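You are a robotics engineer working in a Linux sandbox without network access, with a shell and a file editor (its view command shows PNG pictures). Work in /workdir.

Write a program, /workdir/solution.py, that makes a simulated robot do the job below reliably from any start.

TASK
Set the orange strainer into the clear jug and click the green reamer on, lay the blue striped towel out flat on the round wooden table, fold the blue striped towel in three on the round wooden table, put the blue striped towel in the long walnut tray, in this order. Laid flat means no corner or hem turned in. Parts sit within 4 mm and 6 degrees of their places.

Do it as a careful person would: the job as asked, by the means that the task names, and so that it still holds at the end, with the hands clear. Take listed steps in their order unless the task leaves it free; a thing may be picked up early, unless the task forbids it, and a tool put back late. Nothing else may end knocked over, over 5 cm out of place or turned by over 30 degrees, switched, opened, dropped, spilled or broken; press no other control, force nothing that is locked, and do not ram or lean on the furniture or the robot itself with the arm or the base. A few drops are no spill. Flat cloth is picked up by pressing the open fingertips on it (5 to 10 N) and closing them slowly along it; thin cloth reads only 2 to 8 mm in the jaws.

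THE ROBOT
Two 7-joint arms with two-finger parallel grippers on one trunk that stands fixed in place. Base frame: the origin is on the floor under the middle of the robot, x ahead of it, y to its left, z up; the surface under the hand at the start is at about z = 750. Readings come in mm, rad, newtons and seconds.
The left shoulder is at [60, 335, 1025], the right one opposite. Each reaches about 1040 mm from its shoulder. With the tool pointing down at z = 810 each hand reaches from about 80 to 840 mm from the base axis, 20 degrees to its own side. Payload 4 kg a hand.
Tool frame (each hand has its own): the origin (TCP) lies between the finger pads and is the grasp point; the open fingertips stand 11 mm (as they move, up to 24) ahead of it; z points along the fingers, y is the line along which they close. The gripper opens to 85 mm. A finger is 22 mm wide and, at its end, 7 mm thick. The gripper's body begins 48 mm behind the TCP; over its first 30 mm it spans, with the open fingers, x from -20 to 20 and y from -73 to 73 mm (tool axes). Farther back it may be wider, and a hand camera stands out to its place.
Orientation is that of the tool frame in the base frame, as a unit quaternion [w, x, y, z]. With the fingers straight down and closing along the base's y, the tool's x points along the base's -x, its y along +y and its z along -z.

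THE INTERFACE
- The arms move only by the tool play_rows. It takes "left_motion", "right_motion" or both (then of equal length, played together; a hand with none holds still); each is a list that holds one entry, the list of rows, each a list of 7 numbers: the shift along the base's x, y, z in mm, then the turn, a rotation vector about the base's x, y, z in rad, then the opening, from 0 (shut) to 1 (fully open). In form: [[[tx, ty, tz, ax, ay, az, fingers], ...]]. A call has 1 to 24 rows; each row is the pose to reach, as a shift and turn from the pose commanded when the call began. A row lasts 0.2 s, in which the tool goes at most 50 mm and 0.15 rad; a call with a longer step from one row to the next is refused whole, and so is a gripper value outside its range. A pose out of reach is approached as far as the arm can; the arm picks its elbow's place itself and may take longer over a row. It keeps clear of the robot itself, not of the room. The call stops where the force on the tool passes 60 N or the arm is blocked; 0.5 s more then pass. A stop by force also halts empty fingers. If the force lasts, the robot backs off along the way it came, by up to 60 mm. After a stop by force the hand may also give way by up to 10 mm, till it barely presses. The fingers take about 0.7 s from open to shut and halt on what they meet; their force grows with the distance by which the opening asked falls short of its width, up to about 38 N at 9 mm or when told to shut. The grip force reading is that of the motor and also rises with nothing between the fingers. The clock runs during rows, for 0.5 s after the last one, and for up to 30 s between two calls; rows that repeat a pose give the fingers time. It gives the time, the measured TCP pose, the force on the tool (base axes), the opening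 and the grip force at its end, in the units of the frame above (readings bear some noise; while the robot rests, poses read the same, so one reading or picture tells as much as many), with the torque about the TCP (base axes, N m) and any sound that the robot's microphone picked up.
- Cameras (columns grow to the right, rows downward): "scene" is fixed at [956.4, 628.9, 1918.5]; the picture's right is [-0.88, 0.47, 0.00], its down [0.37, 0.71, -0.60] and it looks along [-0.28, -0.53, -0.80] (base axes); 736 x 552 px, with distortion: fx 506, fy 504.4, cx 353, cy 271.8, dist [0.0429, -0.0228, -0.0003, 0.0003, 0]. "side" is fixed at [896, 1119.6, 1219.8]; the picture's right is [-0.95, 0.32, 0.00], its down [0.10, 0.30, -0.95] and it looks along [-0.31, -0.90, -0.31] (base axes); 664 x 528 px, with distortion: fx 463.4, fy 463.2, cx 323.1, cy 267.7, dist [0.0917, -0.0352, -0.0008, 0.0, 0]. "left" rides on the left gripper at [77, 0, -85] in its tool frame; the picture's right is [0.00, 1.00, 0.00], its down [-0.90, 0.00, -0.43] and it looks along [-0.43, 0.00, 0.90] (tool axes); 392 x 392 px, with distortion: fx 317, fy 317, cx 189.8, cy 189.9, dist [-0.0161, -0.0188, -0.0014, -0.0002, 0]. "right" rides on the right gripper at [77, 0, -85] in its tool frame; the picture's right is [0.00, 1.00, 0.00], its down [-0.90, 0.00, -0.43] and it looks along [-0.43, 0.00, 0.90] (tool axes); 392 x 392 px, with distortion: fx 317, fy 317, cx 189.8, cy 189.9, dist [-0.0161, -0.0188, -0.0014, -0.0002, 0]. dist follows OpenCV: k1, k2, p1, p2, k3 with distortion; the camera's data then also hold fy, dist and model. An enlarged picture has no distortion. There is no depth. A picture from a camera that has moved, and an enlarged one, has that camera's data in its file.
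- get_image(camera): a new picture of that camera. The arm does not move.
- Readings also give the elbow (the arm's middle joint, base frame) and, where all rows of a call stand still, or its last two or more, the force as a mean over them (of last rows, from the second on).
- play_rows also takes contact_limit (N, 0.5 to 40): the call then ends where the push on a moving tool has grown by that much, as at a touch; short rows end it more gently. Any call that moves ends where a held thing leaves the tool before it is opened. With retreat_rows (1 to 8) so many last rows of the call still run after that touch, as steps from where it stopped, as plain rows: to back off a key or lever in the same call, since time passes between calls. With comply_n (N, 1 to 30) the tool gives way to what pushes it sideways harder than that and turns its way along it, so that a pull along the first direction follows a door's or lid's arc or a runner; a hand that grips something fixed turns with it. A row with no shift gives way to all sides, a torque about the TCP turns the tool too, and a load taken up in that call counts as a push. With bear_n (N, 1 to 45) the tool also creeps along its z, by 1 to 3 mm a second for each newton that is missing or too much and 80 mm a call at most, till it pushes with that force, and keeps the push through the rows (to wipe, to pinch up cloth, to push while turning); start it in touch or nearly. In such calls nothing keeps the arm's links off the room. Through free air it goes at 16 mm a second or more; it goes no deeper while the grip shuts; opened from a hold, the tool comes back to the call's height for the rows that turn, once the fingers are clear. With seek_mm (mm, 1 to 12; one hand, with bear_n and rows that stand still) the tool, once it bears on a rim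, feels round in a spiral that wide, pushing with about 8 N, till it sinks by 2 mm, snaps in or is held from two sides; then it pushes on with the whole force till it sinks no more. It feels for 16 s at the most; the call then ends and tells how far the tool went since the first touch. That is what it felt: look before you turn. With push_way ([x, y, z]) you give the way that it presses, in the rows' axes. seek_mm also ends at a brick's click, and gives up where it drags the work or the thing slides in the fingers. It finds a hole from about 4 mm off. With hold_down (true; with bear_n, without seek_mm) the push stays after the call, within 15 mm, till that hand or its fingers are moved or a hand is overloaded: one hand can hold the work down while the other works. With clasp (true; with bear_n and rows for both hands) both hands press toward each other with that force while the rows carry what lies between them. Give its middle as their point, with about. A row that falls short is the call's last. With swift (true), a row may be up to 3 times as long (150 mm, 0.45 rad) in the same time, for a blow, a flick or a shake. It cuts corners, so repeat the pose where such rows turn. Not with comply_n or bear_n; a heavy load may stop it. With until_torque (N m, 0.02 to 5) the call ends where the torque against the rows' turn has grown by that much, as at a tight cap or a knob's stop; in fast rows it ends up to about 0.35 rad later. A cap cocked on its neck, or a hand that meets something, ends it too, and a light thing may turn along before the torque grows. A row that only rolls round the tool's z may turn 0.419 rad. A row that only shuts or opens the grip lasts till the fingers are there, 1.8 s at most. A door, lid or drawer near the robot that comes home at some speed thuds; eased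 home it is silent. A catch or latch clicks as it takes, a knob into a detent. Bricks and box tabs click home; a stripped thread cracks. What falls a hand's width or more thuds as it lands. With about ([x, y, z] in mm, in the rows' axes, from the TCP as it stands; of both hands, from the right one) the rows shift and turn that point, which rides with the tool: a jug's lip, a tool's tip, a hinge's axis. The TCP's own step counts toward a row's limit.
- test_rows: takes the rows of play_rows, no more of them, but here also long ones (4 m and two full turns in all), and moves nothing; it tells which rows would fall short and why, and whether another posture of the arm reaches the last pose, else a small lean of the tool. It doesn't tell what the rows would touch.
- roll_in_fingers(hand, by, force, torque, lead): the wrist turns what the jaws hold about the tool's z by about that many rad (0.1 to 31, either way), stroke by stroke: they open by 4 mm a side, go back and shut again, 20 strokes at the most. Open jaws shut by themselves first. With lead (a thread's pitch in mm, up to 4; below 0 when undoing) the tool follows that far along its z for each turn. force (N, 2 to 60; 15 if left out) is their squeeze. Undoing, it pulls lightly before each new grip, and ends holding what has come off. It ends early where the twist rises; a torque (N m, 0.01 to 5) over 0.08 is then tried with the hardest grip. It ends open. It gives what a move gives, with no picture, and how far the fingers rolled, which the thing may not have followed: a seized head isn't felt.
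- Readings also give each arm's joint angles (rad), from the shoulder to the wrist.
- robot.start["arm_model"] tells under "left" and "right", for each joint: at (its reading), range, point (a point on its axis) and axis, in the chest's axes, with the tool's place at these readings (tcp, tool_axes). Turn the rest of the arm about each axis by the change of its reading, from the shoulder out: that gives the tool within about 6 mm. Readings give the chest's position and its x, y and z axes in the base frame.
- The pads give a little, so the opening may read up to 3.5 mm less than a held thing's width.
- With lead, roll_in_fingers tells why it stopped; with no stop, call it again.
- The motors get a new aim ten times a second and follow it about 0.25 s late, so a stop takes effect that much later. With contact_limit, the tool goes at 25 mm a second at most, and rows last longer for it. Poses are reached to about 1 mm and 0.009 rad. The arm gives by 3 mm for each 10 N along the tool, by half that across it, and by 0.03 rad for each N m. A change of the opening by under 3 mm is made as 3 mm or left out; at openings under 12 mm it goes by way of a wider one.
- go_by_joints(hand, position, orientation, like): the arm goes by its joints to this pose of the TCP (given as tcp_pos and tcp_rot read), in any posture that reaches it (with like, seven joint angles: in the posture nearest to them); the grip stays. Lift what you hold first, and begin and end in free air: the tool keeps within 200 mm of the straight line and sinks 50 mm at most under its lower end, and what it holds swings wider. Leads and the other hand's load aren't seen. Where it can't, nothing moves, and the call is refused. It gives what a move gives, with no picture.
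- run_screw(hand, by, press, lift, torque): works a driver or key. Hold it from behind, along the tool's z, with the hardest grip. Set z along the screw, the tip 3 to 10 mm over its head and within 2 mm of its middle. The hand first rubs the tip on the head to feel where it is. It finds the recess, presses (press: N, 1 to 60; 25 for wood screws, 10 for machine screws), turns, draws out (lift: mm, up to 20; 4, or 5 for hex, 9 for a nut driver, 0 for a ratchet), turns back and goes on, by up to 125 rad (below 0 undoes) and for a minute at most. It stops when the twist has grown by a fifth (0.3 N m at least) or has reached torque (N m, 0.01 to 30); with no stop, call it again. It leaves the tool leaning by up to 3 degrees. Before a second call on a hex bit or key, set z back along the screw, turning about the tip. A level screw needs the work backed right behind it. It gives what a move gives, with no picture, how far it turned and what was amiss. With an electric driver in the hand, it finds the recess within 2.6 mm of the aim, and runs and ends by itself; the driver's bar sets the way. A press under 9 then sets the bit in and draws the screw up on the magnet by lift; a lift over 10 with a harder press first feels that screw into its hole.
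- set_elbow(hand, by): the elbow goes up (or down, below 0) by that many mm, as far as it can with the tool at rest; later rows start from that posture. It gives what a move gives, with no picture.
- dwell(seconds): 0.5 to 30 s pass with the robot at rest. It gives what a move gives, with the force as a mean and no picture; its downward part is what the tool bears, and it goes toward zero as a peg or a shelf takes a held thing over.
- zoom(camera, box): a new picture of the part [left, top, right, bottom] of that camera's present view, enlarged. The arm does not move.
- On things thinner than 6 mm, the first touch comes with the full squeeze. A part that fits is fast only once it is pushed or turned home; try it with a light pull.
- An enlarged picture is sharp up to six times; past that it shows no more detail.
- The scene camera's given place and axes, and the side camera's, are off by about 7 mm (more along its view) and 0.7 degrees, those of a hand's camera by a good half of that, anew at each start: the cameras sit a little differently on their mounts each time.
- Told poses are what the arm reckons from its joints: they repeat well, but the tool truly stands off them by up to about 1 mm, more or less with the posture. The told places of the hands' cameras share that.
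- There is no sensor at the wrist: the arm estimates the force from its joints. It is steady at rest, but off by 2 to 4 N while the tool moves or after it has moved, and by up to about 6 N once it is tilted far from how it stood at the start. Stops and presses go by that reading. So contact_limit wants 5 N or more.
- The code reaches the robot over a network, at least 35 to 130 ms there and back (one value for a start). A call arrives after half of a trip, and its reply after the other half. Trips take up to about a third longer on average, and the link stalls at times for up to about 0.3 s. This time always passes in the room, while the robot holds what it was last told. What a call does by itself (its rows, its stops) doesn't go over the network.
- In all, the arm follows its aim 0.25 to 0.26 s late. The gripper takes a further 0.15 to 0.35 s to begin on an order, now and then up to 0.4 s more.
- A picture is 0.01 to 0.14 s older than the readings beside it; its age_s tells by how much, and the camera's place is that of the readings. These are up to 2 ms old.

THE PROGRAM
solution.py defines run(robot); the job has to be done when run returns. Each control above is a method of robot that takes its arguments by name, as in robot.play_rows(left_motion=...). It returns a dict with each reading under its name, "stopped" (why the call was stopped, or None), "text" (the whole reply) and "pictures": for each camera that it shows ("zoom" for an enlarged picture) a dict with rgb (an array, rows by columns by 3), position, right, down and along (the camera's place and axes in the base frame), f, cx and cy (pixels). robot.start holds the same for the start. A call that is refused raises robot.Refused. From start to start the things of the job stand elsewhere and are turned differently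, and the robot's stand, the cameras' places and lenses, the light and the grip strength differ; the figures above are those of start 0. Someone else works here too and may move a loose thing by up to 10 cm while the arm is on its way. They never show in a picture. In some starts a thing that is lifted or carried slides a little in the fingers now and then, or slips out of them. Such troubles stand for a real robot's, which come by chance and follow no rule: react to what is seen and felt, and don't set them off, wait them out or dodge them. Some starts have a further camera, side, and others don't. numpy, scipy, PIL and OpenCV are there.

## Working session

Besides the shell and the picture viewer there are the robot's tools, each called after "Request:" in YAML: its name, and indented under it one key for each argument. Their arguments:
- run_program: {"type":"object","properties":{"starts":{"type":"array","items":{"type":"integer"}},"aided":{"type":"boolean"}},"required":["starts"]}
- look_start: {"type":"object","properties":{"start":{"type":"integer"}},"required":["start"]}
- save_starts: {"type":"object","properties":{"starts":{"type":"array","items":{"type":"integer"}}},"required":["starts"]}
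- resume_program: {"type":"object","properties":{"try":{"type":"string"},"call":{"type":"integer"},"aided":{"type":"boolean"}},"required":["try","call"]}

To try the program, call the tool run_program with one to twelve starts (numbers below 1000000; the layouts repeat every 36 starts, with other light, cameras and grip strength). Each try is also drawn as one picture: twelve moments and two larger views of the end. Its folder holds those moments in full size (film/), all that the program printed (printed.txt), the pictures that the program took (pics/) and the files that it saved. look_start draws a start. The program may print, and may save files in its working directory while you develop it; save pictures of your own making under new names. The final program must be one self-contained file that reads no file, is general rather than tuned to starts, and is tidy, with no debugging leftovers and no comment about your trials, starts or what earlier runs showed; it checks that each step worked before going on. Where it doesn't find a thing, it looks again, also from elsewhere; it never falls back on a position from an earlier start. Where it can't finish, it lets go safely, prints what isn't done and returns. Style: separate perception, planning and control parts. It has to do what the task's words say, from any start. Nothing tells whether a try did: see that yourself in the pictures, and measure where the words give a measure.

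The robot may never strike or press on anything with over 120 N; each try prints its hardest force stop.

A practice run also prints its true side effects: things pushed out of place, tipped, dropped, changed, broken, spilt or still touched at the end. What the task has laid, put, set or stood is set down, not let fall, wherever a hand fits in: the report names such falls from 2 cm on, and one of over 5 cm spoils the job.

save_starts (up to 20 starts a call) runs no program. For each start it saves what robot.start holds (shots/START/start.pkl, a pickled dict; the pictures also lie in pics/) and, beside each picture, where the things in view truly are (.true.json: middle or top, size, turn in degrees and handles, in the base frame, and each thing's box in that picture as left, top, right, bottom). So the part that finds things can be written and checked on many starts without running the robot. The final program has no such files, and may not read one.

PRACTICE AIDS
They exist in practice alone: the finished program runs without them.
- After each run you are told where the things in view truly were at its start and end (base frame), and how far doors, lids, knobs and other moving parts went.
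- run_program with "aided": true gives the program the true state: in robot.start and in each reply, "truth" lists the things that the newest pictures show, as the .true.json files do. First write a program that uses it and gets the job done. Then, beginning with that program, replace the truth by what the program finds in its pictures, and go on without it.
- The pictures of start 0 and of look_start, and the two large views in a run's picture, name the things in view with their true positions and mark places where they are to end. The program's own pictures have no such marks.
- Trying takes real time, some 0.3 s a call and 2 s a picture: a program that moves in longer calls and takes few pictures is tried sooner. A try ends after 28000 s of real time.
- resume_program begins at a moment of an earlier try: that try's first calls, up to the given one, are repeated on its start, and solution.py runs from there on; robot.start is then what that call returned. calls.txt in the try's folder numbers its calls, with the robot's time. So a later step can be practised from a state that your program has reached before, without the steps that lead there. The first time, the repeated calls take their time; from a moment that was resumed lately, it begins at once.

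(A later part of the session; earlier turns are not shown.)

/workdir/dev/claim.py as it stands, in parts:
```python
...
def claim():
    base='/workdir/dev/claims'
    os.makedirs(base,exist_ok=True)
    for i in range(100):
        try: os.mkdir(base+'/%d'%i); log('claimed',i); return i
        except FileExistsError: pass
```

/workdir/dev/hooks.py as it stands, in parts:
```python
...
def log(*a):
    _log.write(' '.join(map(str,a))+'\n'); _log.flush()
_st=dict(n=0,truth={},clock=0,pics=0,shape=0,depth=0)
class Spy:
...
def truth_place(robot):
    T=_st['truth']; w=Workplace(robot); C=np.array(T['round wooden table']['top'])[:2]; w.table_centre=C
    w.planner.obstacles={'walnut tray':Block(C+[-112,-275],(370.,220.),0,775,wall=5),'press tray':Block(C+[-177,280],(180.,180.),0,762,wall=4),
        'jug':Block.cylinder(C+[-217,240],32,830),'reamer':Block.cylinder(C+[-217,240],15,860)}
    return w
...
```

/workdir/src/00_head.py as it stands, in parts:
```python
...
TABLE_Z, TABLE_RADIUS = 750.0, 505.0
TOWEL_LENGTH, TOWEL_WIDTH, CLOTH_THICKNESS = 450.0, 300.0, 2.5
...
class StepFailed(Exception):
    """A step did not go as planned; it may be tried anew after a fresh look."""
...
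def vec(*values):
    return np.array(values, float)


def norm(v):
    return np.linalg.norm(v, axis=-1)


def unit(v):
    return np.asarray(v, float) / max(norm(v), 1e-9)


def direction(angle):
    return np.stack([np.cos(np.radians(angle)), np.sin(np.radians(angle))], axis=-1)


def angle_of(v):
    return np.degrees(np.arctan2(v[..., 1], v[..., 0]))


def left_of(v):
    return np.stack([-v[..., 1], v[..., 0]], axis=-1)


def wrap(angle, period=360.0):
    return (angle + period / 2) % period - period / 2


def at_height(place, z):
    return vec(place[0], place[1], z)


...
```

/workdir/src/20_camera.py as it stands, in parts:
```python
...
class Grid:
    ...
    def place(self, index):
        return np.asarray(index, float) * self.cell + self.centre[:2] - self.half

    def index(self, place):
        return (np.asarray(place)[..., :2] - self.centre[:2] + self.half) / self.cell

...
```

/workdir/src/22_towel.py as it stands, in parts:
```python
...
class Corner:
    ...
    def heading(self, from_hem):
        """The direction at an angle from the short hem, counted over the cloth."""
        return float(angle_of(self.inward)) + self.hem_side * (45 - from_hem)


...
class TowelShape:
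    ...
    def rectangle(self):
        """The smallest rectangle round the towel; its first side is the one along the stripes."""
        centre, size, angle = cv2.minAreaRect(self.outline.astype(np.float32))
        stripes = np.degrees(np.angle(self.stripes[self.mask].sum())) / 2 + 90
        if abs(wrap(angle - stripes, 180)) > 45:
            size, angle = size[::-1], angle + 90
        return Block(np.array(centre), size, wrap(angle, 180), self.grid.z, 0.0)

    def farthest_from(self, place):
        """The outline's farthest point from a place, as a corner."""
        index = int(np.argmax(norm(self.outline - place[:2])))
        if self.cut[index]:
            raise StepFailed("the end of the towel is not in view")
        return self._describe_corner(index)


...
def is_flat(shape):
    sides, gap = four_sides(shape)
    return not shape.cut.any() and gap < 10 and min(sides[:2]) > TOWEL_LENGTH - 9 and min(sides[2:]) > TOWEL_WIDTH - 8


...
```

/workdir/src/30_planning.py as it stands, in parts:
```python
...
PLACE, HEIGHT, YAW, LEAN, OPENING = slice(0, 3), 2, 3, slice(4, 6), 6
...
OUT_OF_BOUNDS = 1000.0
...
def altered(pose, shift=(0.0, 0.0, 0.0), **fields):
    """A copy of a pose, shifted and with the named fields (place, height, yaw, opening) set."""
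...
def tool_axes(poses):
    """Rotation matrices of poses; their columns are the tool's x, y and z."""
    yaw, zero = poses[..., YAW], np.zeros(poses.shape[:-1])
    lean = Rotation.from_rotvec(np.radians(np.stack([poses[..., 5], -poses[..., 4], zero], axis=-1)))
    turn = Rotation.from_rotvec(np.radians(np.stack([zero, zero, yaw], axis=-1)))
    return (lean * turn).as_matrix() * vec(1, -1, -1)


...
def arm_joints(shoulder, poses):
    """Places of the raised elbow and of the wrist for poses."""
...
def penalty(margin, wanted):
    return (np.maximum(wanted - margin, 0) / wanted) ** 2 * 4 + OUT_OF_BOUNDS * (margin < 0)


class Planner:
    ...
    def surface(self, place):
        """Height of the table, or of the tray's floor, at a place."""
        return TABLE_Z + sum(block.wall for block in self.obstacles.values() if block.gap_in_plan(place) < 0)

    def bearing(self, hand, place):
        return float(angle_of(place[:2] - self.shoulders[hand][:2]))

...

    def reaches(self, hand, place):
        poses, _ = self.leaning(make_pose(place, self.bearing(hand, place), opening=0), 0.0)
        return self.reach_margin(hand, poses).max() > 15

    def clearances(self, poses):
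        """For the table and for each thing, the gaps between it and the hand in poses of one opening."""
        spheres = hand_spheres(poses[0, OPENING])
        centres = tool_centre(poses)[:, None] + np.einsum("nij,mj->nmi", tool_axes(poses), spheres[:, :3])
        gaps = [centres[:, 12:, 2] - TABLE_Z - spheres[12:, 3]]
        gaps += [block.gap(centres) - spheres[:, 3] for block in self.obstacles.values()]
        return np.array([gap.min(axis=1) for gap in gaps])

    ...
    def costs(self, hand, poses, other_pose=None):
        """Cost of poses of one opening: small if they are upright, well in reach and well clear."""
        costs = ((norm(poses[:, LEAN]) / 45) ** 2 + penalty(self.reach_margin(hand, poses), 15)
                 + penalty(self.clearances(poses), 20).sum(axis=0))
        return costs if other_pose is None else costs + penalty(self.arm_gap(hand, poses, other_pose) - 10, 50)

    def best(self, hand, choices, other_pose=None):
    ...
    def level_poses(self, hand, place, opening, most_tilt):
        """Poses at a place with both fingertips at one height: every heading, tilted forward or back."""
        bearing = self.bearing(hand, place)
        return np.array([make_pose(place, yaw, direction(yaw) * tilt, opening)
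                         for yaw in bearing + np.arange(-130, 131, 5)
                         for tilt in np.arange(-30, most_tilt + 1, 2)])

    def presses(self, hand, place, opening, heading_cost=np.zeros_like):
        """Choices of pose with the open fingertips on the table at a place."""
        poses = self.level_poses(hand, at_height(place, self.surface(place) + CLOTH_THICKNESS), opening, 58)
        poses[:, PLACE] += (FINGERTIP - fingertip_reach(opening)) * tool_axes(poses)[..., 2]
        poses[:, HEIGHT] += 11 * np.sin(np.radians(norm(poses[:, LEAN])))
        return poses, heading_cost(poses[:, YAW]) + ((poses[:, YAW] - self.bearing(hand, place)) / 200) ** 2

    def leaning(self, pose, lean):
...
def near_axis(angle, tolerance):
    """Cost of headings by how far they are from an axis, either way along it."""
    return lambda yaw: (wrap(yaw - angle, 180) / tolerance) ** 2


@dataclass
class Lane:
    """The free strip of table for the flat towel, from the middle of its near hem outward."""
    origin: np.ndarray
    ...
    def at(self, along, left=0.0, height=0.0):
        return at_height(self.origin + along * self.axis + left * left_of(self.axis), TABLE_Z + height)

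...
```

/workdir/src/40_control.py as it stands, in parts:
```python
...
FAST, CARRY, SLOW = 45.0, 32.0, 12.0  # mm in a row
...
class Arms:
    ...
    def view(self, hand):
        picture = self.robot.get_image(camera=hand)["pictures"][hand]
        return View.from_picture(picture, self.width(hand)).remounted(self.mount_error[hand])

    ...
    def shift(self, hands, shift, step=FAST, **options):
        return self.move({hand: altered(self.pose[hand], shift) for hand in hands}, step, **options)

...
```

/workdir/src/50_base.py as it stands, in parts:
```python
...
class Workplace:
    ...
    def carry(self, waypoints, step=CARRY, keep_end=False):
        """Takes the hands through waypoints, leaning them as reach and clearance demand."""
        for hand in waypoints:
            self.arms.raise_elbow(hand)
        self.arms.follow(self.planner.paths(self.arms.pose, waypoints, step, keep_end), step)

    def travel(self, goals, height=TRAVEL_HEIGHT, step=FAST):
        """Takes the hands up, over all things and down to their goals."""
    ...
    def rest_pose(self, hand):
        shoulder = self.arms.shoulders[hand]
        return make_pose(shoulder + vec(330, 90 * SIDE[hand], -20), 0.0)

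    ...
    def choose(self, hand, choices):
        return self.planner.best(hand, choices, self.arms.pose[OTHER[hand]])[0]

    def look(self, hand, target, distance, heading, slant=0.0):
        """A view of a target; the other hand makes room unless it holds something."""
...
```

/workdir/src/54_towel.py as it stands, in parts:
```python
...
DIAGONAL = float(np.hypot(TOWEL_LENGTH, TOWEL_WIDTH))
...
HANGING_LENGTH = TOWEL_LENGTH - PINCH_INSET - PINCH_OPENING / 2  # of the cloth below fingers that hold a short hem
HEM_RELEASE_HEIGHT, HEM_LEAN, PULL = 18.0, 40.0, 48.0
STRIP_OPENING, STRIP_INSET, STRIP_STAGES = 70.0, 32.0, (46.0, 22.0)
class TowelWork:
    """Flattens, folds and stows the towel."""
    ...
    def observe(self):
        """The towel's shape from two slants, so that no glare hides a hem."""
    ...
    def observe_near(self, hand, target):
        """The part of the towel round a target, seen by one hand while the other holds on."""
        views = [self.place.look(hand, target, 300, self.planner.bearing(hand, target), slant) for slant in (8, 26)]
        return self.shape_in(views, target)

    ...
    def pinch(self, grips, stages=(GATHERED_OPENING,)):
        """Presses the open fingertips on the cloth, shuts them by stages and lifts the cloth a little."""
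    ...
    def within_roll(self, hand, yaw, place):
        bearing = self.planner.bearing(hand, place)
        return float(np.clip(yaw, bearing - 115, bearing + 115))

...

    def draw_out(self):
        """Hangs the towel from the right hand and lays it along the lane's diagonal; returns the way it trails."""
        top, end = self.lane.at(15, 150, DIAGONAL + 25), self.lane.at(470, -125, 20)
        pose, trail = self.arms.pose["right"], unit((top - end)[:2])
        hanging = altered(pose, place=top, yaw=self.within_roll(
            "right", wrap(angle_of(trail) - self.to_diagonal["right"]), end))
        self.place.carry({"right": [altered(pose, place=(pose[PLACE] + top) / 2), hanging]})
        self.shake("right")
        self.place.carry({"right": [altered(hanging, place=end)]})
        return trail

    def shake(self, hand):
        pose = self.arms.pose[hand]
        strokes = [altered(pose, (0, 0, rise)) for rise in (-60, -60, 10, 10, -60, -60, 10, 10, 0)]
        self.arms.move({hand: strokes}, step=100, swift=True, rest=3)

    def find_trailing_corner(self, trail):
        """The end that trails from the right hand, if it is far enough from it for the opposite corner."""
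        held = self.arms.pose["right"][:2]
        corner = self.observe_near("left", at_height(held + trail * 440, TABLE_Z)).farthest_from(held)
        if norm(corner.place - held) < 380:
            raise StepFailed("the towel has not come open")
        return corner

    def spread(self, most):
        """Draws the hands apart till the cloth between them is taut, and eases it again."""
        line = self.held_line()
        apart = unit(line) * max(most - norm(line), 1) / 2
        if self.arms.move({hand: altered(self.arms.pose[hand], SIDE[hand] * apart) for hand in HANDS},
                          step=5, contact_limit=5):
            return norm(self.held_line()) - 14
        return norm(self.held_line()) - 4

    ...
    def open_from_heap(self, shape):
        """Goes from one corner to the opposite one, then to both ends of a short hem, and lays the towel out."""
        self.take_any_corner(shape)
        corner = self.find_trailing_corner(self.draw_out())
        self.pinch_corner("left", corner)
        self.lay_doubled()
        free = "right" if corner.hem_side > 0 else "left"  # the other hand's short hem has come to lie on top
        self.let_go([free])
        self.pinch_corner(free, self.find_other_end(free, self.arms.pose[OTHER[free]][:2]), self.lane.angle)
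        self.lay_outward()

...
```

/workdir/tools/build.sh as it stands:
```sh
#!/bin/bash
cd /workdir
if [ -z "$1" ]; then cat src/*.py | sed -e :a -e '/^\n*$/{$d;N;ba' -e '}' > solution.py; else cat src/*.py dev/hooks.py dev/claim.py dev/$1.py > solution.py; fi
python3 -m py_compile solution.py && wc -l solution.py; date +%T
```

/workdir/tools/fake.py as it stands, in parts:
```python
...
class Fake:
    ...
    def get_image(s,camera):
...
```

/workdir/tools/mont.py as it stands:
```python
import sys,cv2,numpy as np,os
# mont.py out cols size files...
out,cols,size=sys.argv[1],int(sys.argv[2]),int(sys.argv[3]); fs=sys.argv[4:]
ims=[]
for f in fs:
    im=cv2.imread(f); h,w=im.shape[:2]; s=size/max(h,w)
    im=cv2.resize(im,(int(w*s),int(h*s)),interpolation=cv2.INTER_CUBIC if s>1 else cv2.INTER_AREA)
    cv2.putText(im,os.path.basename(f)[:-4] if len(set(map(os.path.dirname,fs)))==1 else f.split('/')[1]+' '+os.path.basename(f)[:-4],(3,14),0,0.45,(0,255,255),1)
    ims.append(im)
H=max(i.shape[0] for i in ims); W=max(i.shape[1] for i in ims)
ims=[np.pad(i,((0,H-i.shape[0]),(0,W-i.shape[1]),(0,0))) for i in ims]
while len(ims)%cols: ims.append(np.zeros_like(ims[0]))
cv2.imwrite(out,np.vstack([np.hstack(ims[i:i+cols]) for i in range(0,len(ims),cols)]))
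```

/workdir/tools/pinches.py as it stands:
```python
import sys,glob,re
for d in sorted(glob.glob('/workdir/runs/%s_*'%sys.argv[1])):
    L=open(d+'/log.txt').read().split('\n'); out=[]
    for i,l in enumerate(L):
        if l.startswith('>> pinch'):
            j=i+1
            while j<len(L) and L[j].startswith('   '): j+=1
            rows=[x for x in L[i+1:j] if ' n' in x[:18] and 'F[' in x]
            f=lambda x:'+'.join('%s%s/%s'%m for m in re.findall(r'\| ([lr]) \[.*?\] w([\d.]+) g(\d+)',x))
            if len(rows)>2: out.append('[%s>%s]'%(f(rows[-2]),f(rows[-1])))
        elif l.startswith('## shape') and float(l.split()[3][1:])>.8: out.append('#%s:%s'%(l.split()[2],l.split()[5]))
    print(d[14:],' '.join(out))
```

View /tmp/a.png

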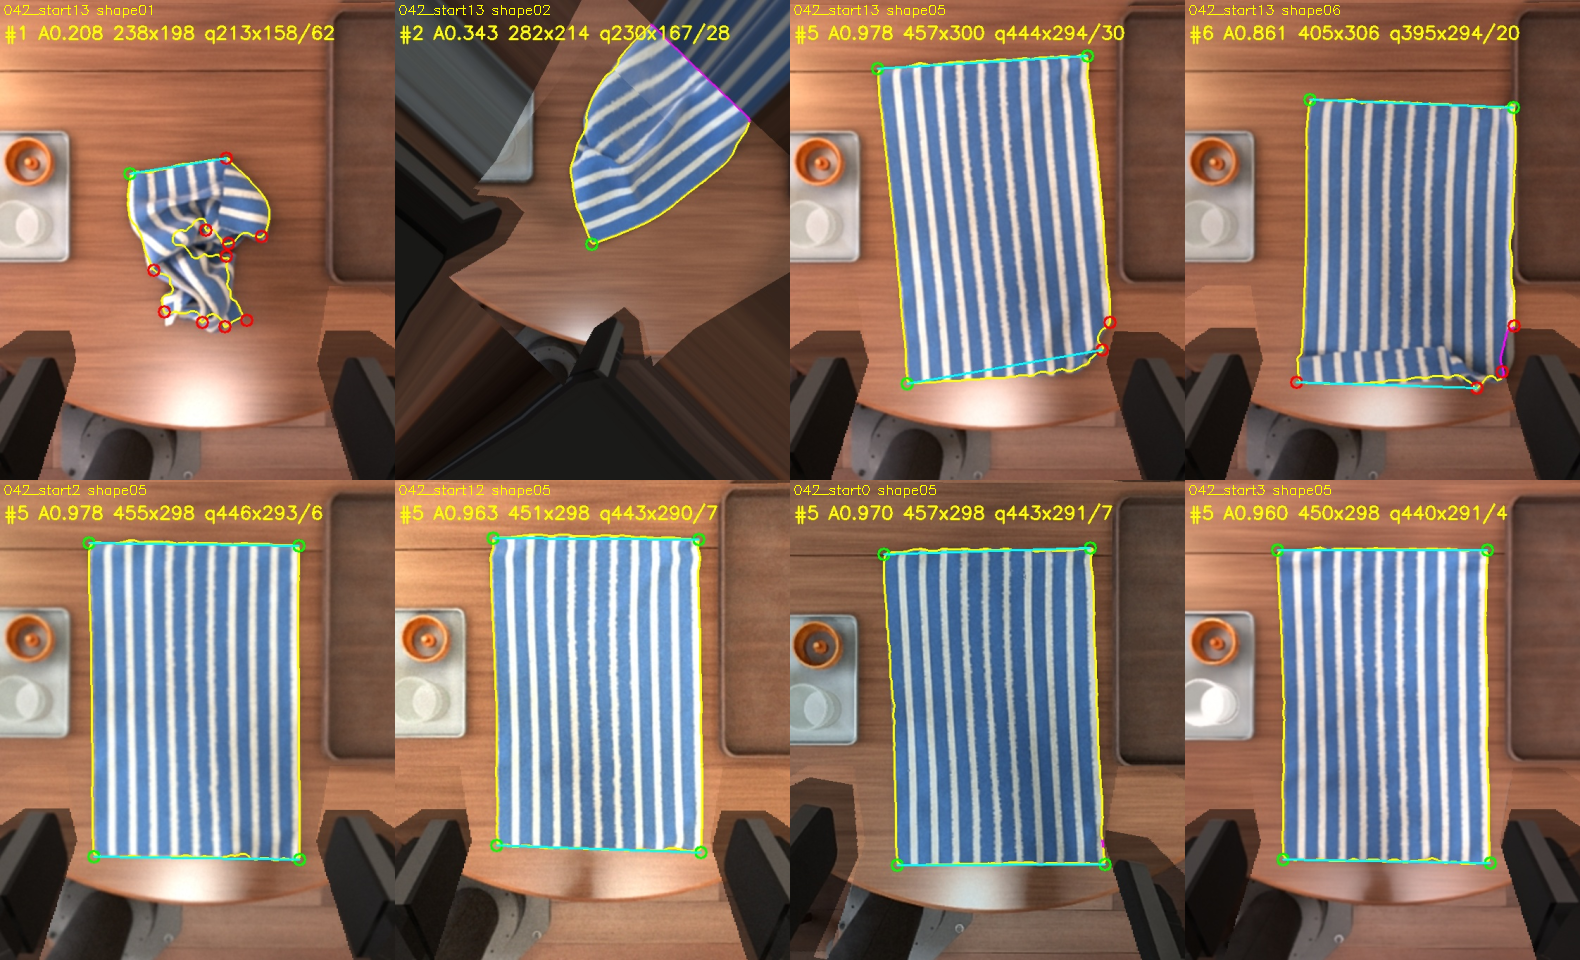

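```bash
cd /workdir && cp -r src src_bak_1915 && python3 - <<'E'
import re
p='src/30_planning.py'; s=open(p).read()
s=s.replace('''    def reaches(self, hand, place):''','''    def wrist_drop(self, hand, poses):
        """How far the hand is bent the way that the elbow bends; if it were straight, the wrist might flip over."""
        elbow, wrist = arm_joints(self.shoulders[hand], poses)
        hinge = np.cross(elbow - self.shoulders[hand], wrist - elbow)
        inward = np.cross(hinge, wrist - elbow)
        sine = np.sum(inward * tool_axes(poses)[..., 2], axis=1) / np.maximum(norm(inward), 1e-6)
        return np.degrees(np.arcsin(np.clip(sine, -1, 1)))

    def reaches(self, hand, place):''')
s=s.replace('''                 + penalty(self.clearances(poses), 20).sum(axis=0))
''','''                 + penalty(self.clearances(poses), 20).sum(axis=0)
                 + (np.maximum(20 - self.wrist_drop(hand, poses), 0) / 8) ** 2)
''')
s=s.replace('''        """Choices of pose with the open fingertips on the table at a place."""
        poses = self.level_poses(hand, at_height(place, self.surface(place) + CLOTH_THICKNESS), opening, 58)
''','''        """Choices of pose with the open fingertips on the table at a place, and with no rim between them."""
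        poses = self.level_poses(hand, at_height(place, self.surface(place) + CLOTH_THICKNESS), opening, 58)
        closing = sum(penalty(self.clearances(poses * vec(1, 1, 1, 1, 1, 1, share))[1:].min(axis=0) - 3, 5)
                      for share in (0.0, 0.33, 0.67))
''')
s=s.replace('''        return poses, heading_cost(poses[:, YAW]) + ((poses[:, YAW] - self.bearing(hand, place)) / 200) ** 2
''','''        return poses, closing + heading_cost(poses[:, YAW]) + ((poses[:, YAW] - self.bearing(hand, place)) / 200) ** 2
''')
s=s.replace('''    """Cost of headings by how far they are from an axis, either way along it."""
    return lambda yaw: (wrap(yaw - angle, 180) / tolerance) ** 2
''','''    """Cost of headings by how far they are from an axis, either way along it."""
    def cost(yaw):
        miss = np.abs(wrap(yaw - angle, 180))
        return (miss / tolerance) ** 2 + OUT_OF_BOUNDS * (miss > 40)

    return cost
''')
open(p,'w').write(s)

p='src/22_towel.py'; s=open(p).read()
s=s.replace("min(sides[:2]) > TOWEL_LENGTH - 9 and min(sides[2:]) > TOWEL_WIDTH - 8","min(sides[:2]) > TOWEL_LENGTH - 13 and min(sides[2:]) > TOWEL_WIDTH - 14")
open(p,'w').write(s)

p='src/54_towel.py'; s=open(p).read()
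s=s.replace("for slant in (8, 26)]","for slant in (-6, 14)]")
s=s.replace("HEM_RELEASE_HEIGHT, HEM_LEAN, PULL = 18.0, 40.0, 48.0","HEM_RELEASE_HEIGHT, HEM_LEAN, PULL = 9.0, 50.0, 48.0")
old=s[s.index("    def draw_out(self):"):s.index("    def shake(self, hand):")]
new='''    def draw_out(self):
        """Hangs the towel from the right hand and drags it along the lane's diagonal; returns the way it trails."""
        top, *way = [self.lane.at(*station) for station in (
            (-10, 165, DIAGONAL + 25), (60, 130, DIAGONAL - 40), (130, 95, DIAGONAL - 75), (535, -125, 20))]
        pose, trail = self.arms.pose["right"], unit((top - way[-1])[:2])
        hanging = altered(pose, place=top, yaw=self.within_roll(
            "right", wrap(angle_of(trail) - self.to_diagonal["right"]), way[-1]))
        self.place.carry({"right": [altered(pose, place=(pose[PLACE] + top) / 2), hanging]})
        self.shake("right")
        self.place.carry({"right": [altered(hanging, place=station) for station in way]})
        return trail

'''
s=s.replace(old,new)
old=s[s.index("    def find_trailing_corner(self, trail):"):s.index("    def spread(self, most):")]
new='''    def find_opposite_corner(self):
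        """Draws the towel out, and anew if need be, till the corner opposite the held one trails open."""
        for attempt in range(3):
            trail, held = self.draw_out(), self.arms.pose["right"][:2]
            corner = self.observe_near("left", at_height(held + trail * 450, TABLE_Z)).farthest_from(held)
            if norm(corner.place - held) > 400 and (corner.hemmed or attempt == 2):
                return corner
            self.place.travel({"left": self.place.rest_pose("left")})
        raise StepFailed("the towel has not come open")

'''
s=s.replace(old,new)
s=s.replace("corner = self.find_trailing_corner(self.draw_out())","corner = self.find_opposite_corner()")
open(p,'w').write(s)
E
cat > dev/t3.py <<'E'
def closeups(tw,p,hand='right',ds=((170,0,0),(170,50,35),(170,-50,35))):
    for d,turn,slant in ds:
        v=tw.place.look(hand,at_height(p,TABLE_Z),d,tw.planner.bearing(hand,p)+turn,slant); _st['pics']+=1
        cv2.imwrite('close%02d.jpg'%_st['pics'],v.rgb[...,::-1])
def run(robot):
    robot=Spy(robot)
    if robot.start['clock']>50:
        robot.get_image(camera='scene'); w=truth_place(robot); tw=TowelWork(w); s=tw.observe(); r=s.rectangle()
        p=r.centre-(r.size[0]/2-25)*direction(r.angle)-(r.size[1]/2-25)*left_of(direction(r.angle))
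        closeups(tw,p); return
    w=truth_place(robot); v=claim(); tw=TowelWork(w); s=tw.observe()
    c=max(s.corners,key=lambda c:norm(c.place-s.centre)+60*c.hemmed)
    if v==0: closeups(tw,c.place+25*c.inward)
    ang,op,ins=[(0,46,20),(90,46,20),(0,36,14),(90,36,14)][v%4]; log('Variant',ang,op,ins,c)
    across=near_axis(c.heading(ang),15); best=c.heading(90)-90
    g=w.choose('right',w.planner.presses('right',c.place+ins*np.sqrt(2)*c.inward,op,lambda yaw:across(yaw)+2.0*(np.abs(wrap(yaw-best))>90)))
    log('grip',g)
    tw.pinch({'right':g}); cv2.imwrite('held1.jpg',w.arms.view('right').rgb[...,::-1])
    w.arms.shift(['right'],(-100,0,250),CARRY); cv2.imwrite('held2.jpg',w.arms.view('right').rgb[...,::-1])
E
cat /tmp/f1.py; rm -rf dev/claims; tools/build.sh t3
```

```text
import sys,os; os.chdir('/tmp'); 
exec(open('/workdir/tools/fake.py').read().split("if __name__")[0])
exec(open('/workdir/solution.py').read())
for n in (1,12,24):
    f=Fake(n); robot=Spy(f); w=truth_place(robot); tw=TowelWork(w); t0=time.time()
    def tryit(name,fn):
        t=f.t; c=time.time()
        try: fn(); print(n,name,'ok %.0fs cpu %.1f'%(f.t-t,time.time()-c),*[tw.arms.pose[h] for h in HANDS])
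        except StepFailed as e: print(n,name,'FAIL',e)
    s=tw.observe(); print(four_sides(s),is_flat(s),tw.lies_free(s)); r=s.rectangle()
    hems=sorted(s.hems(),key=lambda h:h.middle[0])
    tryit('out',lambda:(tw.pinch(tw.hem_grips(hems[1])),tw.lay_outward()))
    tryit('pull-',lambda:tw.pull_straight(replace(r,centre=tw.lane.at(270)[:2]),-1))
    tryit('in',lambda:(tw.pinch(tw.hem_grips(hems[0])),tw.lay_inward()))
    tryit('pull+',lambda:tw.pull_straight(replace(r,centre=tw.lane.at(185)[:2]),1))
    tryit('fold',lambda:tw.fold(replace(r,centre=tw.lane.at(270)[:2])))
    tryit('stow',lambda:tw.stow(replace(r,centre=tw.lane.at(100)[:2],size=(155,300))))
    s=tw.observe()
    c=max(s.corners,key=lambda c:c.place[0]+c.place[1])
    tryit('corner',lambda:tw.pinch_corner('right',Corner(w.table_centre+[-140,95],direction(-135),1,True,0)))
    tryit('draw',tw.draw_out)
    tryit('corner',lambda:tw.pinch_corner('left',Corner(tw.lane.at(40,70)[:2],direction(-20),1,True,0)))
    tryit('dbl',tw.lay_doubled)
    tryit('letgo',lambda:tw.let_go(['right']))
    tryit('look',lambda:tw.observe_near('right',tw.lane.at(275,70)))
    tryit('corner',lambda:tw.pinch_corner('right',Corner(tw.lane.at(285,70)[:2],direction(-170),-1,True,0)))
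    tryit('out',tw.lay_outward)
1815 solution.py
19:11:13
```

```bash
cd /workdir && python3 /tmp/f1.py 2>&1 | cut -c1-200; rm -rf dev/claims
```

```text
(array([448. , 448. , 297. , 296.9]), np.float64(1.8027710098727128)) True True
1 out ok 29s cpu 3.1 [724.5 -42.9 829.4 -90.   40.    0.   62. ] [ 729.5 -299.1  827.2   90.    30.     0.    62. ]
1 pull- ok 13s cpu 1.4 [320.  -47.5 780.4 -50.7   0.   -0.   20. ] [ 320.  -294.5  780.8    7.6   -2.    -0.3   20. ]
1 in ok 28s cpu 3.2 [330.5 -42.9 829.4 -90.  -40.    0.   62. ] [ 330.5 -299.1  829.4  -90.   -40.     0.    62. ]
1 pull+ ok 14s cpu 1.5 [731.  -47.5 782.7 -29.4  10.5  -5.9  20. ] [ 731.  -294.5  780.4    3.5    0.     0.    20. ]
1 fold ok 21s cpu 2.2 [365.  -42.7 822.3 -90.    0.    0.   62. ] [ 365.  -305.4  823.7   90.     0.    10.    62. ]
1 stow FAIL the right hand finds no way to [398. -49. 751.]
1 corner ok 13s cpu 0.7 [ 385.9  423.5 1004.8    0.     0.     0.    85. ] [ 573.  -106.   757.8   89.1    0.     0.     0. ]
1 draw ok 14s cpu 1.0 [ 385.9  423.5 1004.8    0.     0.     0.    85. ] [ 833.  -296.   770.    27.4   13.9    5.     0. ]
1 corner ok 12s cpu 0.6 [ 364.6 -110.7  757.8   24.8    0.     0.     0. ] [ 833.  -296.   770.    27.4   13.9    5.     0. ]
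1 dbl ok 8s cpu 1.2 [348.   61.9 775.  -33.9   5.   -5.    0. ] [ 348.  -433.9  775.   -34.6    5.     5.     0. ]
1 letgo ok 4s cpu 0.0 [348.   61.9 775.  -33.9   5.   -5.    0. ] [ 345.  -436.9  816.9  -34.6    5.     5.    62. ]
1 look ok 5s cpu 1.0 [348.   61.9 775.  -33.9   5.   -5.    0. ] [ 531.3 -120.1  913.7   24.6   30.4   13.9   85. ]
1 corner ok 15s cpu 0.8 [348.   61.9 775.  -33.9   5.   -5.    0. ] [ 555.1 -105.9  757.8  144.9   -0.     0.     0. ]
1 out ok 15s cpu 1.9 [724.5 -37.7 829.4 -90.   40.    0.   62. ] [ 729.5 -304.3  827.2   90.    30.     0.    62. ]
(array([448.6, 448.7, 297. , 297. ]), np.float64(1.8470866730051474)) True True
12 out ok 29s cpu 3.4 [ 820.8 -231.7  831.4  -90.    50.   -20.    62. ] [ 824.5 -502.7  830.2  -90.    40.     5.    62. ]
12 pull- ok 12s cpu 1.4 [ 419.5 -247.5  780.8  -55.2    1.1   -1.6   20. ] [ 419.5 -494.5  780.4  -21.4    0.    -0.    20. ]
12 in ok 27s cpu 3.2 [ 425.3 -233.9  828.7  -90.   -30.   -15.    62. ] [ 430.5 -499.5  829.4  -90.   -40.     0.    62. ]
12 pull+ ok 13s cpu 1.6 [ 831.6 -247.6  788.9  -37.1   39.9  -30.2   20. ] [ 831.6 -494.5  783.4  -11.7   15.7   -3.3   20. ]
12 fold ok 21s cpu 2.2 [ 459.5 -237.5  824.   -90.    10.   -10.    62. ] [ 465.5 -498.5  822.3  -90.     0.     0.    62. ]
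12 stow ok 32s cpu 1.7 [ 459.5 -237.5  824.   -90.    10.   -10.    62. ] [ 801.2 -656.   835.6  -90.    25.     0.    62. ]
12 corner ok 13s cpu 0.8 [ 392.2  424.8 1004.9    0.     0.     0.    85. ] [ 673.  -306.   757.8   87.6    0.     0.     0. ]
12 draw ok 15s cpu 1.1 [ 392.2  424.8 1004.9    0.     0.     0.    85. ] [ 933.  -496.   770.    25.8   33.9    0.     0. ]
12 corner ok 12s cpu 0.7 [ 463.8 -311.9  763.7   56.9  -16.4  -25.1    0. ] [ 933.  -496.   770.    25.8   33.9    0.     0. ]
12 dbl ok 8s cpu 1.2 [ 448.  -138.   775.    -1.7   10.   -10.     0. ] [ 448.  -634.   775.   -36.1   10.    -5.     0. ]
12 letgo ok 4s cpu 0.0 [ 448.  -138.   775.    -1.7   10.   -10.     0. ] [ 441.9 -631.   817.9  -36.1   10.    -5.    62. ]
12 look ok 5s cpu 1.0 [ 448.  -138.   775.    -1.7   10.   -10.     0. ] [ 627.2 -303.4  913.7    3.    33.4    1.8   85. ]
12 corner ok 15s cpu 0.8 [ 448.  -138.   775.    -1.7   10.   -10.     0. ] [ 655.1 -305.9  757.8  132.6   -0.     0.     0. ]
12 out ok 15s cpu 1.9 [ 820.8 -227.2  831.4  -90.    50.   -20.    62. ] [ 824.5 -507.1  830.2   90.    40.     5.    62. ]
(array([448.6, 448.7, 297. , 297. ]), np.float64(1.7183049511750348)) True True
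24 out FAIL the right hand finds no way to [ 888. -309.  755.]
24 pull- ok 11s cpu 1.1 [469.5 -47.5 780.4 -39.7   0.   -0.   20. ] [ 469.5 -294.5  780.4    5.1    0.     0.    20. ]
24 in ok 28s cpu 3.3 [480.4 -36.9 830.6 -90.  -40.  -10.   62. ] [ 480.5 -299.5  829.4  -90.   -40.     0.    62. ]
24 pull+ ok 14s cpu 1.6 [881.6 -47.6 787.2 -24.9  34.5 -16.   20. ] [ 881.6 -294.5  784.5    2.8   22.     1.1   20. ]
24 fold ok 21s cpu 2.2 [512.5 -40.8 823.4 -90.    5.   -5.   62. ] [ 512.5 -301.2  823.4   90.     5.     5.    62. ]
24 stow ok 33s cpu 1.7 [512.5 -40.8 823.4 -90.    5.   -5.   62. ] [ 854.  -456.   833.6  -90.    20.     0.    62. ]
24 corner ok 13s cpu 0.7 [ 387.1  424.5 1004.8    0.     0.     0.    85. ] [ 723.  -106.   757.8   89.     0.     0.     0. ]
24 draw ok 15s cpu 1.0 [ 387.1  424.5 1004.8    0.     0.     0.    85. ] [ 983.  -296.   770.    27.3   40.     5.     0. ]
24 corner ok 12s cpu 0.6 [ 514.6 -110.7  757.8   25.8    0.     0.     0. ] [ 983.  -296.   770.    27.3   40.     5.     0. ]
24 dbl ok 8s cpu 1.2 [498.   61.9 775.  -32.9  10.    0.    0. ] [ 498.  -433.9  775.   -34.6   10.     0.     0. ]
24 letgo ok 4s cpu 0.0 [498.   61.9 775.  -32.9  10.    0.    0. ] [ 491.9 -433.9  817.8  -34.6   10.     0.    62. ]
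24 look ok 5s cpu 1.0 [498.   61.9 775.  -32.9  10.    0.    0. ] [ 674.4 -118.2  912.    19.4   33.4   11.8   85. ]
24 corner ok 15s cpu 0.8 [498.   61.9 775.  -32.9  10.    0.    0. ] [ 705.1 -105.9  757.8  144.5   -0.     0.     0. ]
24 out ok 15s cpu 1.8 [870.2 -37.7 830.3 -90.   50.    0.   62. ] [ 874.5 -304.3  829.4   90.    40.     0.    62. ]
```

Request:
run_program:
  starts: [13,2,3,24,0,12,1,4]
  aided: true

```text
start 13: the program ran to its end; ended at 67 s after 25 calls; force stops 0; side effects: glass cloth is still touched; picture: runs/043_start13/film.png
truly, at the start (base frame, mm): press jug middle [666.0, 9.0, 784.0], turned -90.0 degrees; press strainer middle [751.0, 9.0, 767.0], turned -90.0 degrees; reamer middle [706.0, 94.0, 776.0], turned -90.0 degrees; blue striped towel middle [636.0, -218.0, 770.0], its own corners [[526.0, -175.0, 756.0], [535.0, -283.0, 753.0], [664.0, -245.0, 780.0], [733.0, -155.0, 751.0]], 24% lying open; round wooden table top [883.0, -231.0, 750.0], turned -90.0 degrees; long walnut tray inside top [771.0, -506.0, 755.0], turned -90.0 degrees
truly, at the end (base frame, mm): press jug middle [666.0, 9.0, 784.0], turned -90.0 degrees; press strainer middle [751.0, 9.0, 767.0], turned -90.0 degrees; reamer middle [706.0, 94.0, 776.0], turned -90.0 degrees; blue striped towel middle [606.0, -193.0, 837.0], its own corners [[516.0, -199.0, 751.0], [535.0, -283.0, 753.0], [653.0, -91.0, 825.0], [645.0, -131.0, 1006.0]], 16% lying open; round wooden table top [883.0, -231.0, 750.0], turned -90.0 degrees; long walnut tray inside top [771.0, -506.0, 755.0], turned -90.0 degrees; press tray middle [706.0, 49.0, 756.0], turned -90.0 degrees

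start 2: the program ran to its end; ended at 32 s after 14 calls; force stops 0; side effects: glass cloth is still touched; picture: runs/043_start2/film.png
truly, at the start (base frame, mm): press jug middle [616.0, -41.0, 784.0], turned -90.0 degrees; press strainer middle [701.0, -41.0, 767.0], turned -90.0 degrees; reamer middle [656.0, 44.0, 776.0], turned -90.0 degrees; blue striped towel middle [586.0, -268.0, 770.0], its own corners [[476.0, -225.0, 756.0], [485.0, -333.0, 753.0], [614.0, -295.0, 780.0], [683.0, -205.0, 751.0]], 24% lying open; round wooden table top [833.0, -281.0, 750.0], turned -90.0 degrees; long walnut tray inside top [721.0, -556.0, 755.0], turned -90.0 degrees; press tray middle [656.0, -1.0, 756.0], turned -90.0 degrees
truly, at the end (base frame, mm): press jug middle [616.0, -41.0, 784.0], turned -90.0 degrees; press strainer middle [701.0, -41.0, 767.0], turned -90.0 degrees; reamer middle [656.0, 44.0, 776.0], turned -90.0 degrees; blue striped towel middle [546.0, -242.0, 843.0], its own corners [[460.0, -255.0, 751.0], [485.0, -334.0, 753.0], [593.0, -150.0, 804.0], [581.0, -189.0, 1016.0]], 15% lying open; round wooden table top [833.0, -281.0, 750.0], turned -90.0 degrees; long walnut tray inside top [721.0, -556.0, 755.0], turned -90.0 degrees; press tray middle [656.0, -1.0, 756.0], turned -90.0 degrees

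start 3: the program ran to its end; ended at 35 s after 15 calls; force stops 0; side effects: glass cloth is still touched; picture: runs/043_start3/film.png
truly, at the start (base frame, mm): press jug middle [616.0, -91.0, 784.0], turned -90.0 degrees; press strainer middle [701.0, -91.0, 767.0], turned -90.0 degrees; reamer middle [656.0, -6.0, 776.0], turned -90.0 degrees; blue striped towel middle [586.0, -318.0, 770.0], its own corners [[476.0, -275.0, 756.0], [485.0, -383.0, 753.0], [614.0, -345.0, 780.0], [683.0, -255.0, 751.0]], 24% lying open; round wooden table top [833.0, -331.0, 750.0], turned -90.0 degrees; long walnut tray inside top [721.0, -606.0, 755.0], turned -90.0 degrees; press tray middle [656.0, -51.0, 756.0], turned -90.0 degrees
truly, at the end (base frame, mm): press jug middle [616.0, -91.0, 784.0], turned -90.0 degrees; press strainer middle [701.0, -91.0, 767.0], turned -90.0 degrees; reamer middle [656.0, -6.0, 776.0], turned -90.0 degrees; blue striped towel middle [550.0, -286.0, 843.0], its own corners [[462.0, -302.0, 751.0], [485.0, -383.0, 753.0], [598.0, -179.0, 812.0], [559.0, -247.0, 1034.0]], 16% lying open; round wooden table top [833.0, -331.0, 750.0], turned -90.0 degrees; long walnut tray inside top [721.0, -606.0, 755.0], turned -90.0 degrees; press tray middle [656.0, -51.0, 756.0], turned -90.0 degrees; checked napkin middle [348.0, 586.0, 619.0], its own corners [[449.0, 650.0, 601.0], [445.0, 565.0, 601.0], [367.0, 448.0, 601.0], [273.0, 629.0, 605.0]], 29% lying open

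start 24: the program ran to its end; ended at 33 s after 14 calls; force stops 0; side effects: glass cloth is still touched; picture: runs/043_start24/film.png
truly, at the start (base frame, mm): press jug middle [666.0, 59.0, 784.0], turned -90.0 degrees; press strainer middle [751.0, 59.0, 767.0], turned -90.0 degrees; reamer middle [706.0, 144.0, 776.0], turned -90.0 degrees; blue striped towel middle [636.0, -168.0, 770.0], its own corners [[526.0, -125.0, 756.0], [535.0, -233.0, 753.0], [664.0, -195.0, 780.0], [733.0, -105.0, 751.0]], 24% lying open; round wooden table top [883.0, -181.0, 750.0], turned -90.0 degrees; long walnut tray inside top [771.0, -456.0, 755.0], turned -90.0 degrees; press tray middle [706.0, 99.0, 756.0], turned -90.0 degrees
truly, at the end (base frame, mm): press jug middle [666.0, 59.0, 784.0], turned -90.0 degrees; press strainer middle [751.0, 59.0, 767.0], turned -90.0 degrees; reamer middle [706.0, 144.0, 776.0], turned -90.0 degrees; blue striped towel middle [594.0, -142.0, 843.0], its own corners [[505.0, -148.0, 751.0], [535.0, -233.0, 753.0], [599.0, -65.0, 792.0], [624.0, -96.0, 1009.0]], 14% lying open; round wooden table top [883.0, -181.0, 750.0], turned -90.0 degrees; long walnut tray inside top [771.0, -456.0, 755.0], turned -90.0 degrees; press tray middle [706.0, 99.0, 756.0], turned -90.0 degrees

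start 0: the program ran to its end; ended at 40 s after 15 calls; force stops 0; side effects: glass cloth is still touched; picture: runs/043_start0/film.png
truly, at the start (base frame, mm): press jug middle [566.0, -41.0, 784.0], turned -90.0 degrees; press strainer middle [651.0, -41.0, 767.0], turned -90.0 degrees; reamer middle [606.0, 44.0, 776.0], turned -90.0 degrees; blue striped towel middle [536.0, -268.0, 770.0], its own corners [[426.0, -225.0, 756.0], [435.0, -333.0, 753.0], [564.0, -295.0, 780.0], [633.0, -205.0, 751.0]], 24% lying open; round wooden table top [783.0, -281.0, 750.0], turned -90.0 degrees; long walnut tray inside top [671.0, -556.0, 755.0], turned -90.0 degrees; press tray middle [606.0, -1.0, 756.0], turned -90.0 degrees
truly, at the end (base frame, mm): press jug middle [566.0, -41.0, 784.0], turned -90.0 degrees; press strainer middle [651.0, -41.0, 767.0], turned -90.0 degrees; reamer middle [606.0, 44.0, 776.0], turned -90.0 degrees; blue striped towel middle [506.0, -237.0, 841.0], its own corners [[418.0, -248.0, 751.0], [434.0, -333.0, 753.0], [473.0, -174.0, 838.0], [521.0, -183.0, 1004.0]], 15% lying open; round wooden table top [783.0, -281.0, 750.0], turned -90.0 degrees; long walnut tray inside top [671.0, -556.0, 755.0], turned -90.0 degrees; press tray middle [606.0, -1.0, 756.0], turned -90.0 degrees

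start 12: the program ran to its end; ended at 44 s after 17 calls; force stops 0; side effects: glass cloth is still touched; picture: runs/043_start12/film.png
truly, at the start (base frame, mm): press jug middle [616.0, -141.0, 784.0], turned -90.0 degrees; press strainer middle [701.0, -141.0, 767.0], turned -90.0 degrees; reamer middle [656.0, -56.0, 776.0], turned -90.0 degrees; blue striped towel middle [586.0, -368.0, 770.0], its own corners [[476.0, -325.0, 756.0], [485.0, -433.0, 753.0], [614.0, -395.0, 780.0], [683.0, -305.0, 751.0]], 24% lying open; round wooden table top [833.0, -381.0, 750.0], turned -90.0 degrees; long walnut tray inside top [721.0, -656.0, 755.0], turned -90.0 degrees; press tray middle [656.0, -101.0, 756.0], turned -90.0 degrees
truly, at the end (base frame, mm): press jug middle [616.0, -141.0, 784.0], turned -90.0 degrees; press strainer middle [701.0, -141.0, 767.0], turned -90.0 degrees; reamer middle [656.0, -56.0, 776.0], turned -90.0 degrees; blue striped towel middle [560.0, -331.0, 836.0], its own corners [[467.0, -349.0, 752.0], [485.0, -433.0, 753.0], [652.0, -215.0, 861.0], [600.0, -289.0, 1010.0]], 17% lying open; round wooden table top [833.0, -381.0, 750.0], turned -90.0 degrees; long walnut tray inside top [721.0, -656.0, 755.0], turned -90.0 degrees; press tray middle [656.0, -101.0, 756.0], turned -90.0 degrees; checked napkin middle [348.0, 536.0, 619.0], its own corners [[449.0, 600.0, 601.0], [445.0, 515.0, 601.0], [367.0, 398.0, 601.0], [273.0, 579.0, 605.0]], 29% lying open

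start 1: the program ran to its end; ended at 40 s after 17 calls; force stops 0; side effects: glass cloth is still touched; picture: runs/043_start1/film.png
truly, at the start (base frame, mm): press jug middle [516.0, 59.0, 784.0], turned -90.0 degrees; press strainer middle [601.0, 59.0, 767.0], turned -90.0 degrees; reamer middle [556.0, 144.0, 776.0], turned -90.0 degrees; blue striped towel middle [486.0, -168.0, 770.0], its own corners [[376.0, -125.0, 756.0], [385.0, -233.0, 753.0], [514.0, -195.0, 780.0], [583.0, -105.0, 751.0]], 24% lying open; round wooden table top [733.0, -181.0, 750.0], turned -90.0 degrees; long walnut tray inside top [621.0, -456.0, 755.0], turned -90.0 degrees; press tray middle [556.0, 99.0, 756.0], turned -90.0 degrees; long walnut tray middle [621.0, -456.0, 762.0], turned -90.0 degrees
truly, at the end (base frame, mm): press jug middle [516.0, 59.0, 784.0], turned -90.0 degrees; press strainer middle [601.0, 59.0, 767.0], turned -90.0 degrees; reamer middle [556.0, 144.0, 776.0], turned -90.0 degrees; blue striped towel middle [461.0, -139.0, 838.0], its own corners [[368.0, -150.0, 753.0], [385.0, -233.0, 753.0], [477.0, -26.0, 826.0], [473.0, -96.0, 1019.0]], 18% lying open; round wooden table top [733.0, -181.0, 750.0], turned -90.0 degrees; long walnut tray inside top [621.0, -456.0, 755.0], turned -90.0 degrees; press tray middle [556.0, 99.0, 756.0], turned -90.0 degrees

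start 4: the program ran to its end; ended at 36 s after 14 calls; force stops 0; side effects: glass cloth is still touched; picture: runs/043_start4/film.png
truly, at the start (base frame, mm): press jug middle [666.0, 9.0, 784.0], turned -90.0 degrees; press strainer middle [751.0, 9.0, 767.0], turned -90.0 degrees; reamer middle [706.0, 94.0, 776.0], turned -90.0 degrees; blue striped towel middle [636.0, -218.0, 770.0], its own corners [[526.0, -175.0, 756.0], [535.0, -283.0, 753.0], [664.0, -245.0, 780.0], [733.0, -155.0, 751.0]], 24% lying open; round wooden table top [883.0, -231.0, 750.0], turned -90.0 degrees; long walnut tray inside top [771.0, -506.0, 755.0], turned -90.0 degrees; press tray middle [706.0, 49.0, 756.0], turned -90.0 degrees
truly, at the end (base frame, mm): press jug middle [666.0, 9.0, 784.0], turned -90.0 degrees; press strainer middle [751.0, 9.0, 767.0], turned -90.0 degrees; reamer middle [706.0, 94.0, 776.0], turned -90.0 degrees; blue striped towel middle [597.0, -186.0, 839.0], its own corners [[511.0, -202.0, 751.0], [535.0, -283.0, 753.0], [637.0, -118.0, 789.0], [630.0, -127.0, 996.0]], 14% lying open; round wooden table top [883.0, -231.0, 750.0], turned -90.0 degrees; long walnut tray inside top [771.0, -506.0, 755.0], turned -90.0 degrees; press tray middle [706.0, 49.0, 756.0], turned -90.0 degrees
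```

Request:
resume_program:
  try: "042_start13"
  call: 61
  aided: true

```text
start 13: the program ran to its end; ended at 196 s after 13 calls; force stops 0; side effects: none; picture: runs/044_start13/film.png
truly, at the start (base frame, mm): press jug middle [666.0, 9.0, 784.0], turned -90.0 degrees; press strainer middle [751.0, 9.0, 767.0], turned -90.0 degrees; reamer middle [706.0, 94.0, 776.0], turned -90.0 degrees; blue striped towel middle [636.0, -218.0, 770.0], its own corners [[526.0, -175.0, 756.0], [535.0, -283.0, 753.0], [664.0, -245.0, 780.0], [733.0, -155.0, 751.0]], 24% lying open; round wooden table top [883.0, -231.0, 750.0], turned -90.0 degrees; long walnut tray inside top [771.0, -506.0, 755.0], turned -90.0 degrees
truly, at the end (base frame, mm): press jug middle [666.0, 9.0, 784.0], turned -90.0 degrees; press strainer middle [751.0, 9.0, 767.0], turned -90.0 degrees; reamer middle [706.0, 94.0, 776.0], turned -90.0 degrees; blue striped towel middle [676.0, -231.0, 751.0], its own corners [[905.0, -356.0, 751.0], [885.0, -68.0, 751.0], [446.0, -107.0, 751.0], [495.0, -381.0, 751.0]], 97% lying open; round wooden table top [883.0, -231.0, 750.0], turned -90.0 degrees; long walnut tray inside top [771.0, -506.0, 755.0], turned -90.0 degrees; long walnut tray middle [771.0, -506.0, 762.0], turned -90.0 degrees; press tray middle [706.0, 49.0, 756.0], turned -90.0 degrees
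```

```bash
cd /workdir && grep -h Variant runs/043_*/log.txt | cut -c1-20; python3 tools/pinches.py 043; python3 tools/mont.py /tmp/a.png 3 520 runs/043_*/close*.jpg runs/044_start13/close*.jpg
```

```text
Variant 0 36 14 Corn
Variant 0 46 20 Corn
Variant 0 36 14 Corn
Variant 0 46 20 Corn
Variant 90 46 20 Cor
Variant 90 36 14 Cor
Variant 90 46 20 Cor
Variant 90 36 14 Cor
043_start0 [r2.4/38>r2.4/38]
043_start1 [r9.9/37>r9.9/38]
043_start12 [r2.1/24>r2.1/25]
043_start13 [r11.6/29>r11.6/29]
043_start2 [r10.4/31>r10.4/31]
043_start24 [r3.6/29>r3.6/29]
043_start3 [r11.2/22>r11.2/21]
043_start4 [r2.9/10>r2.9/10]
```

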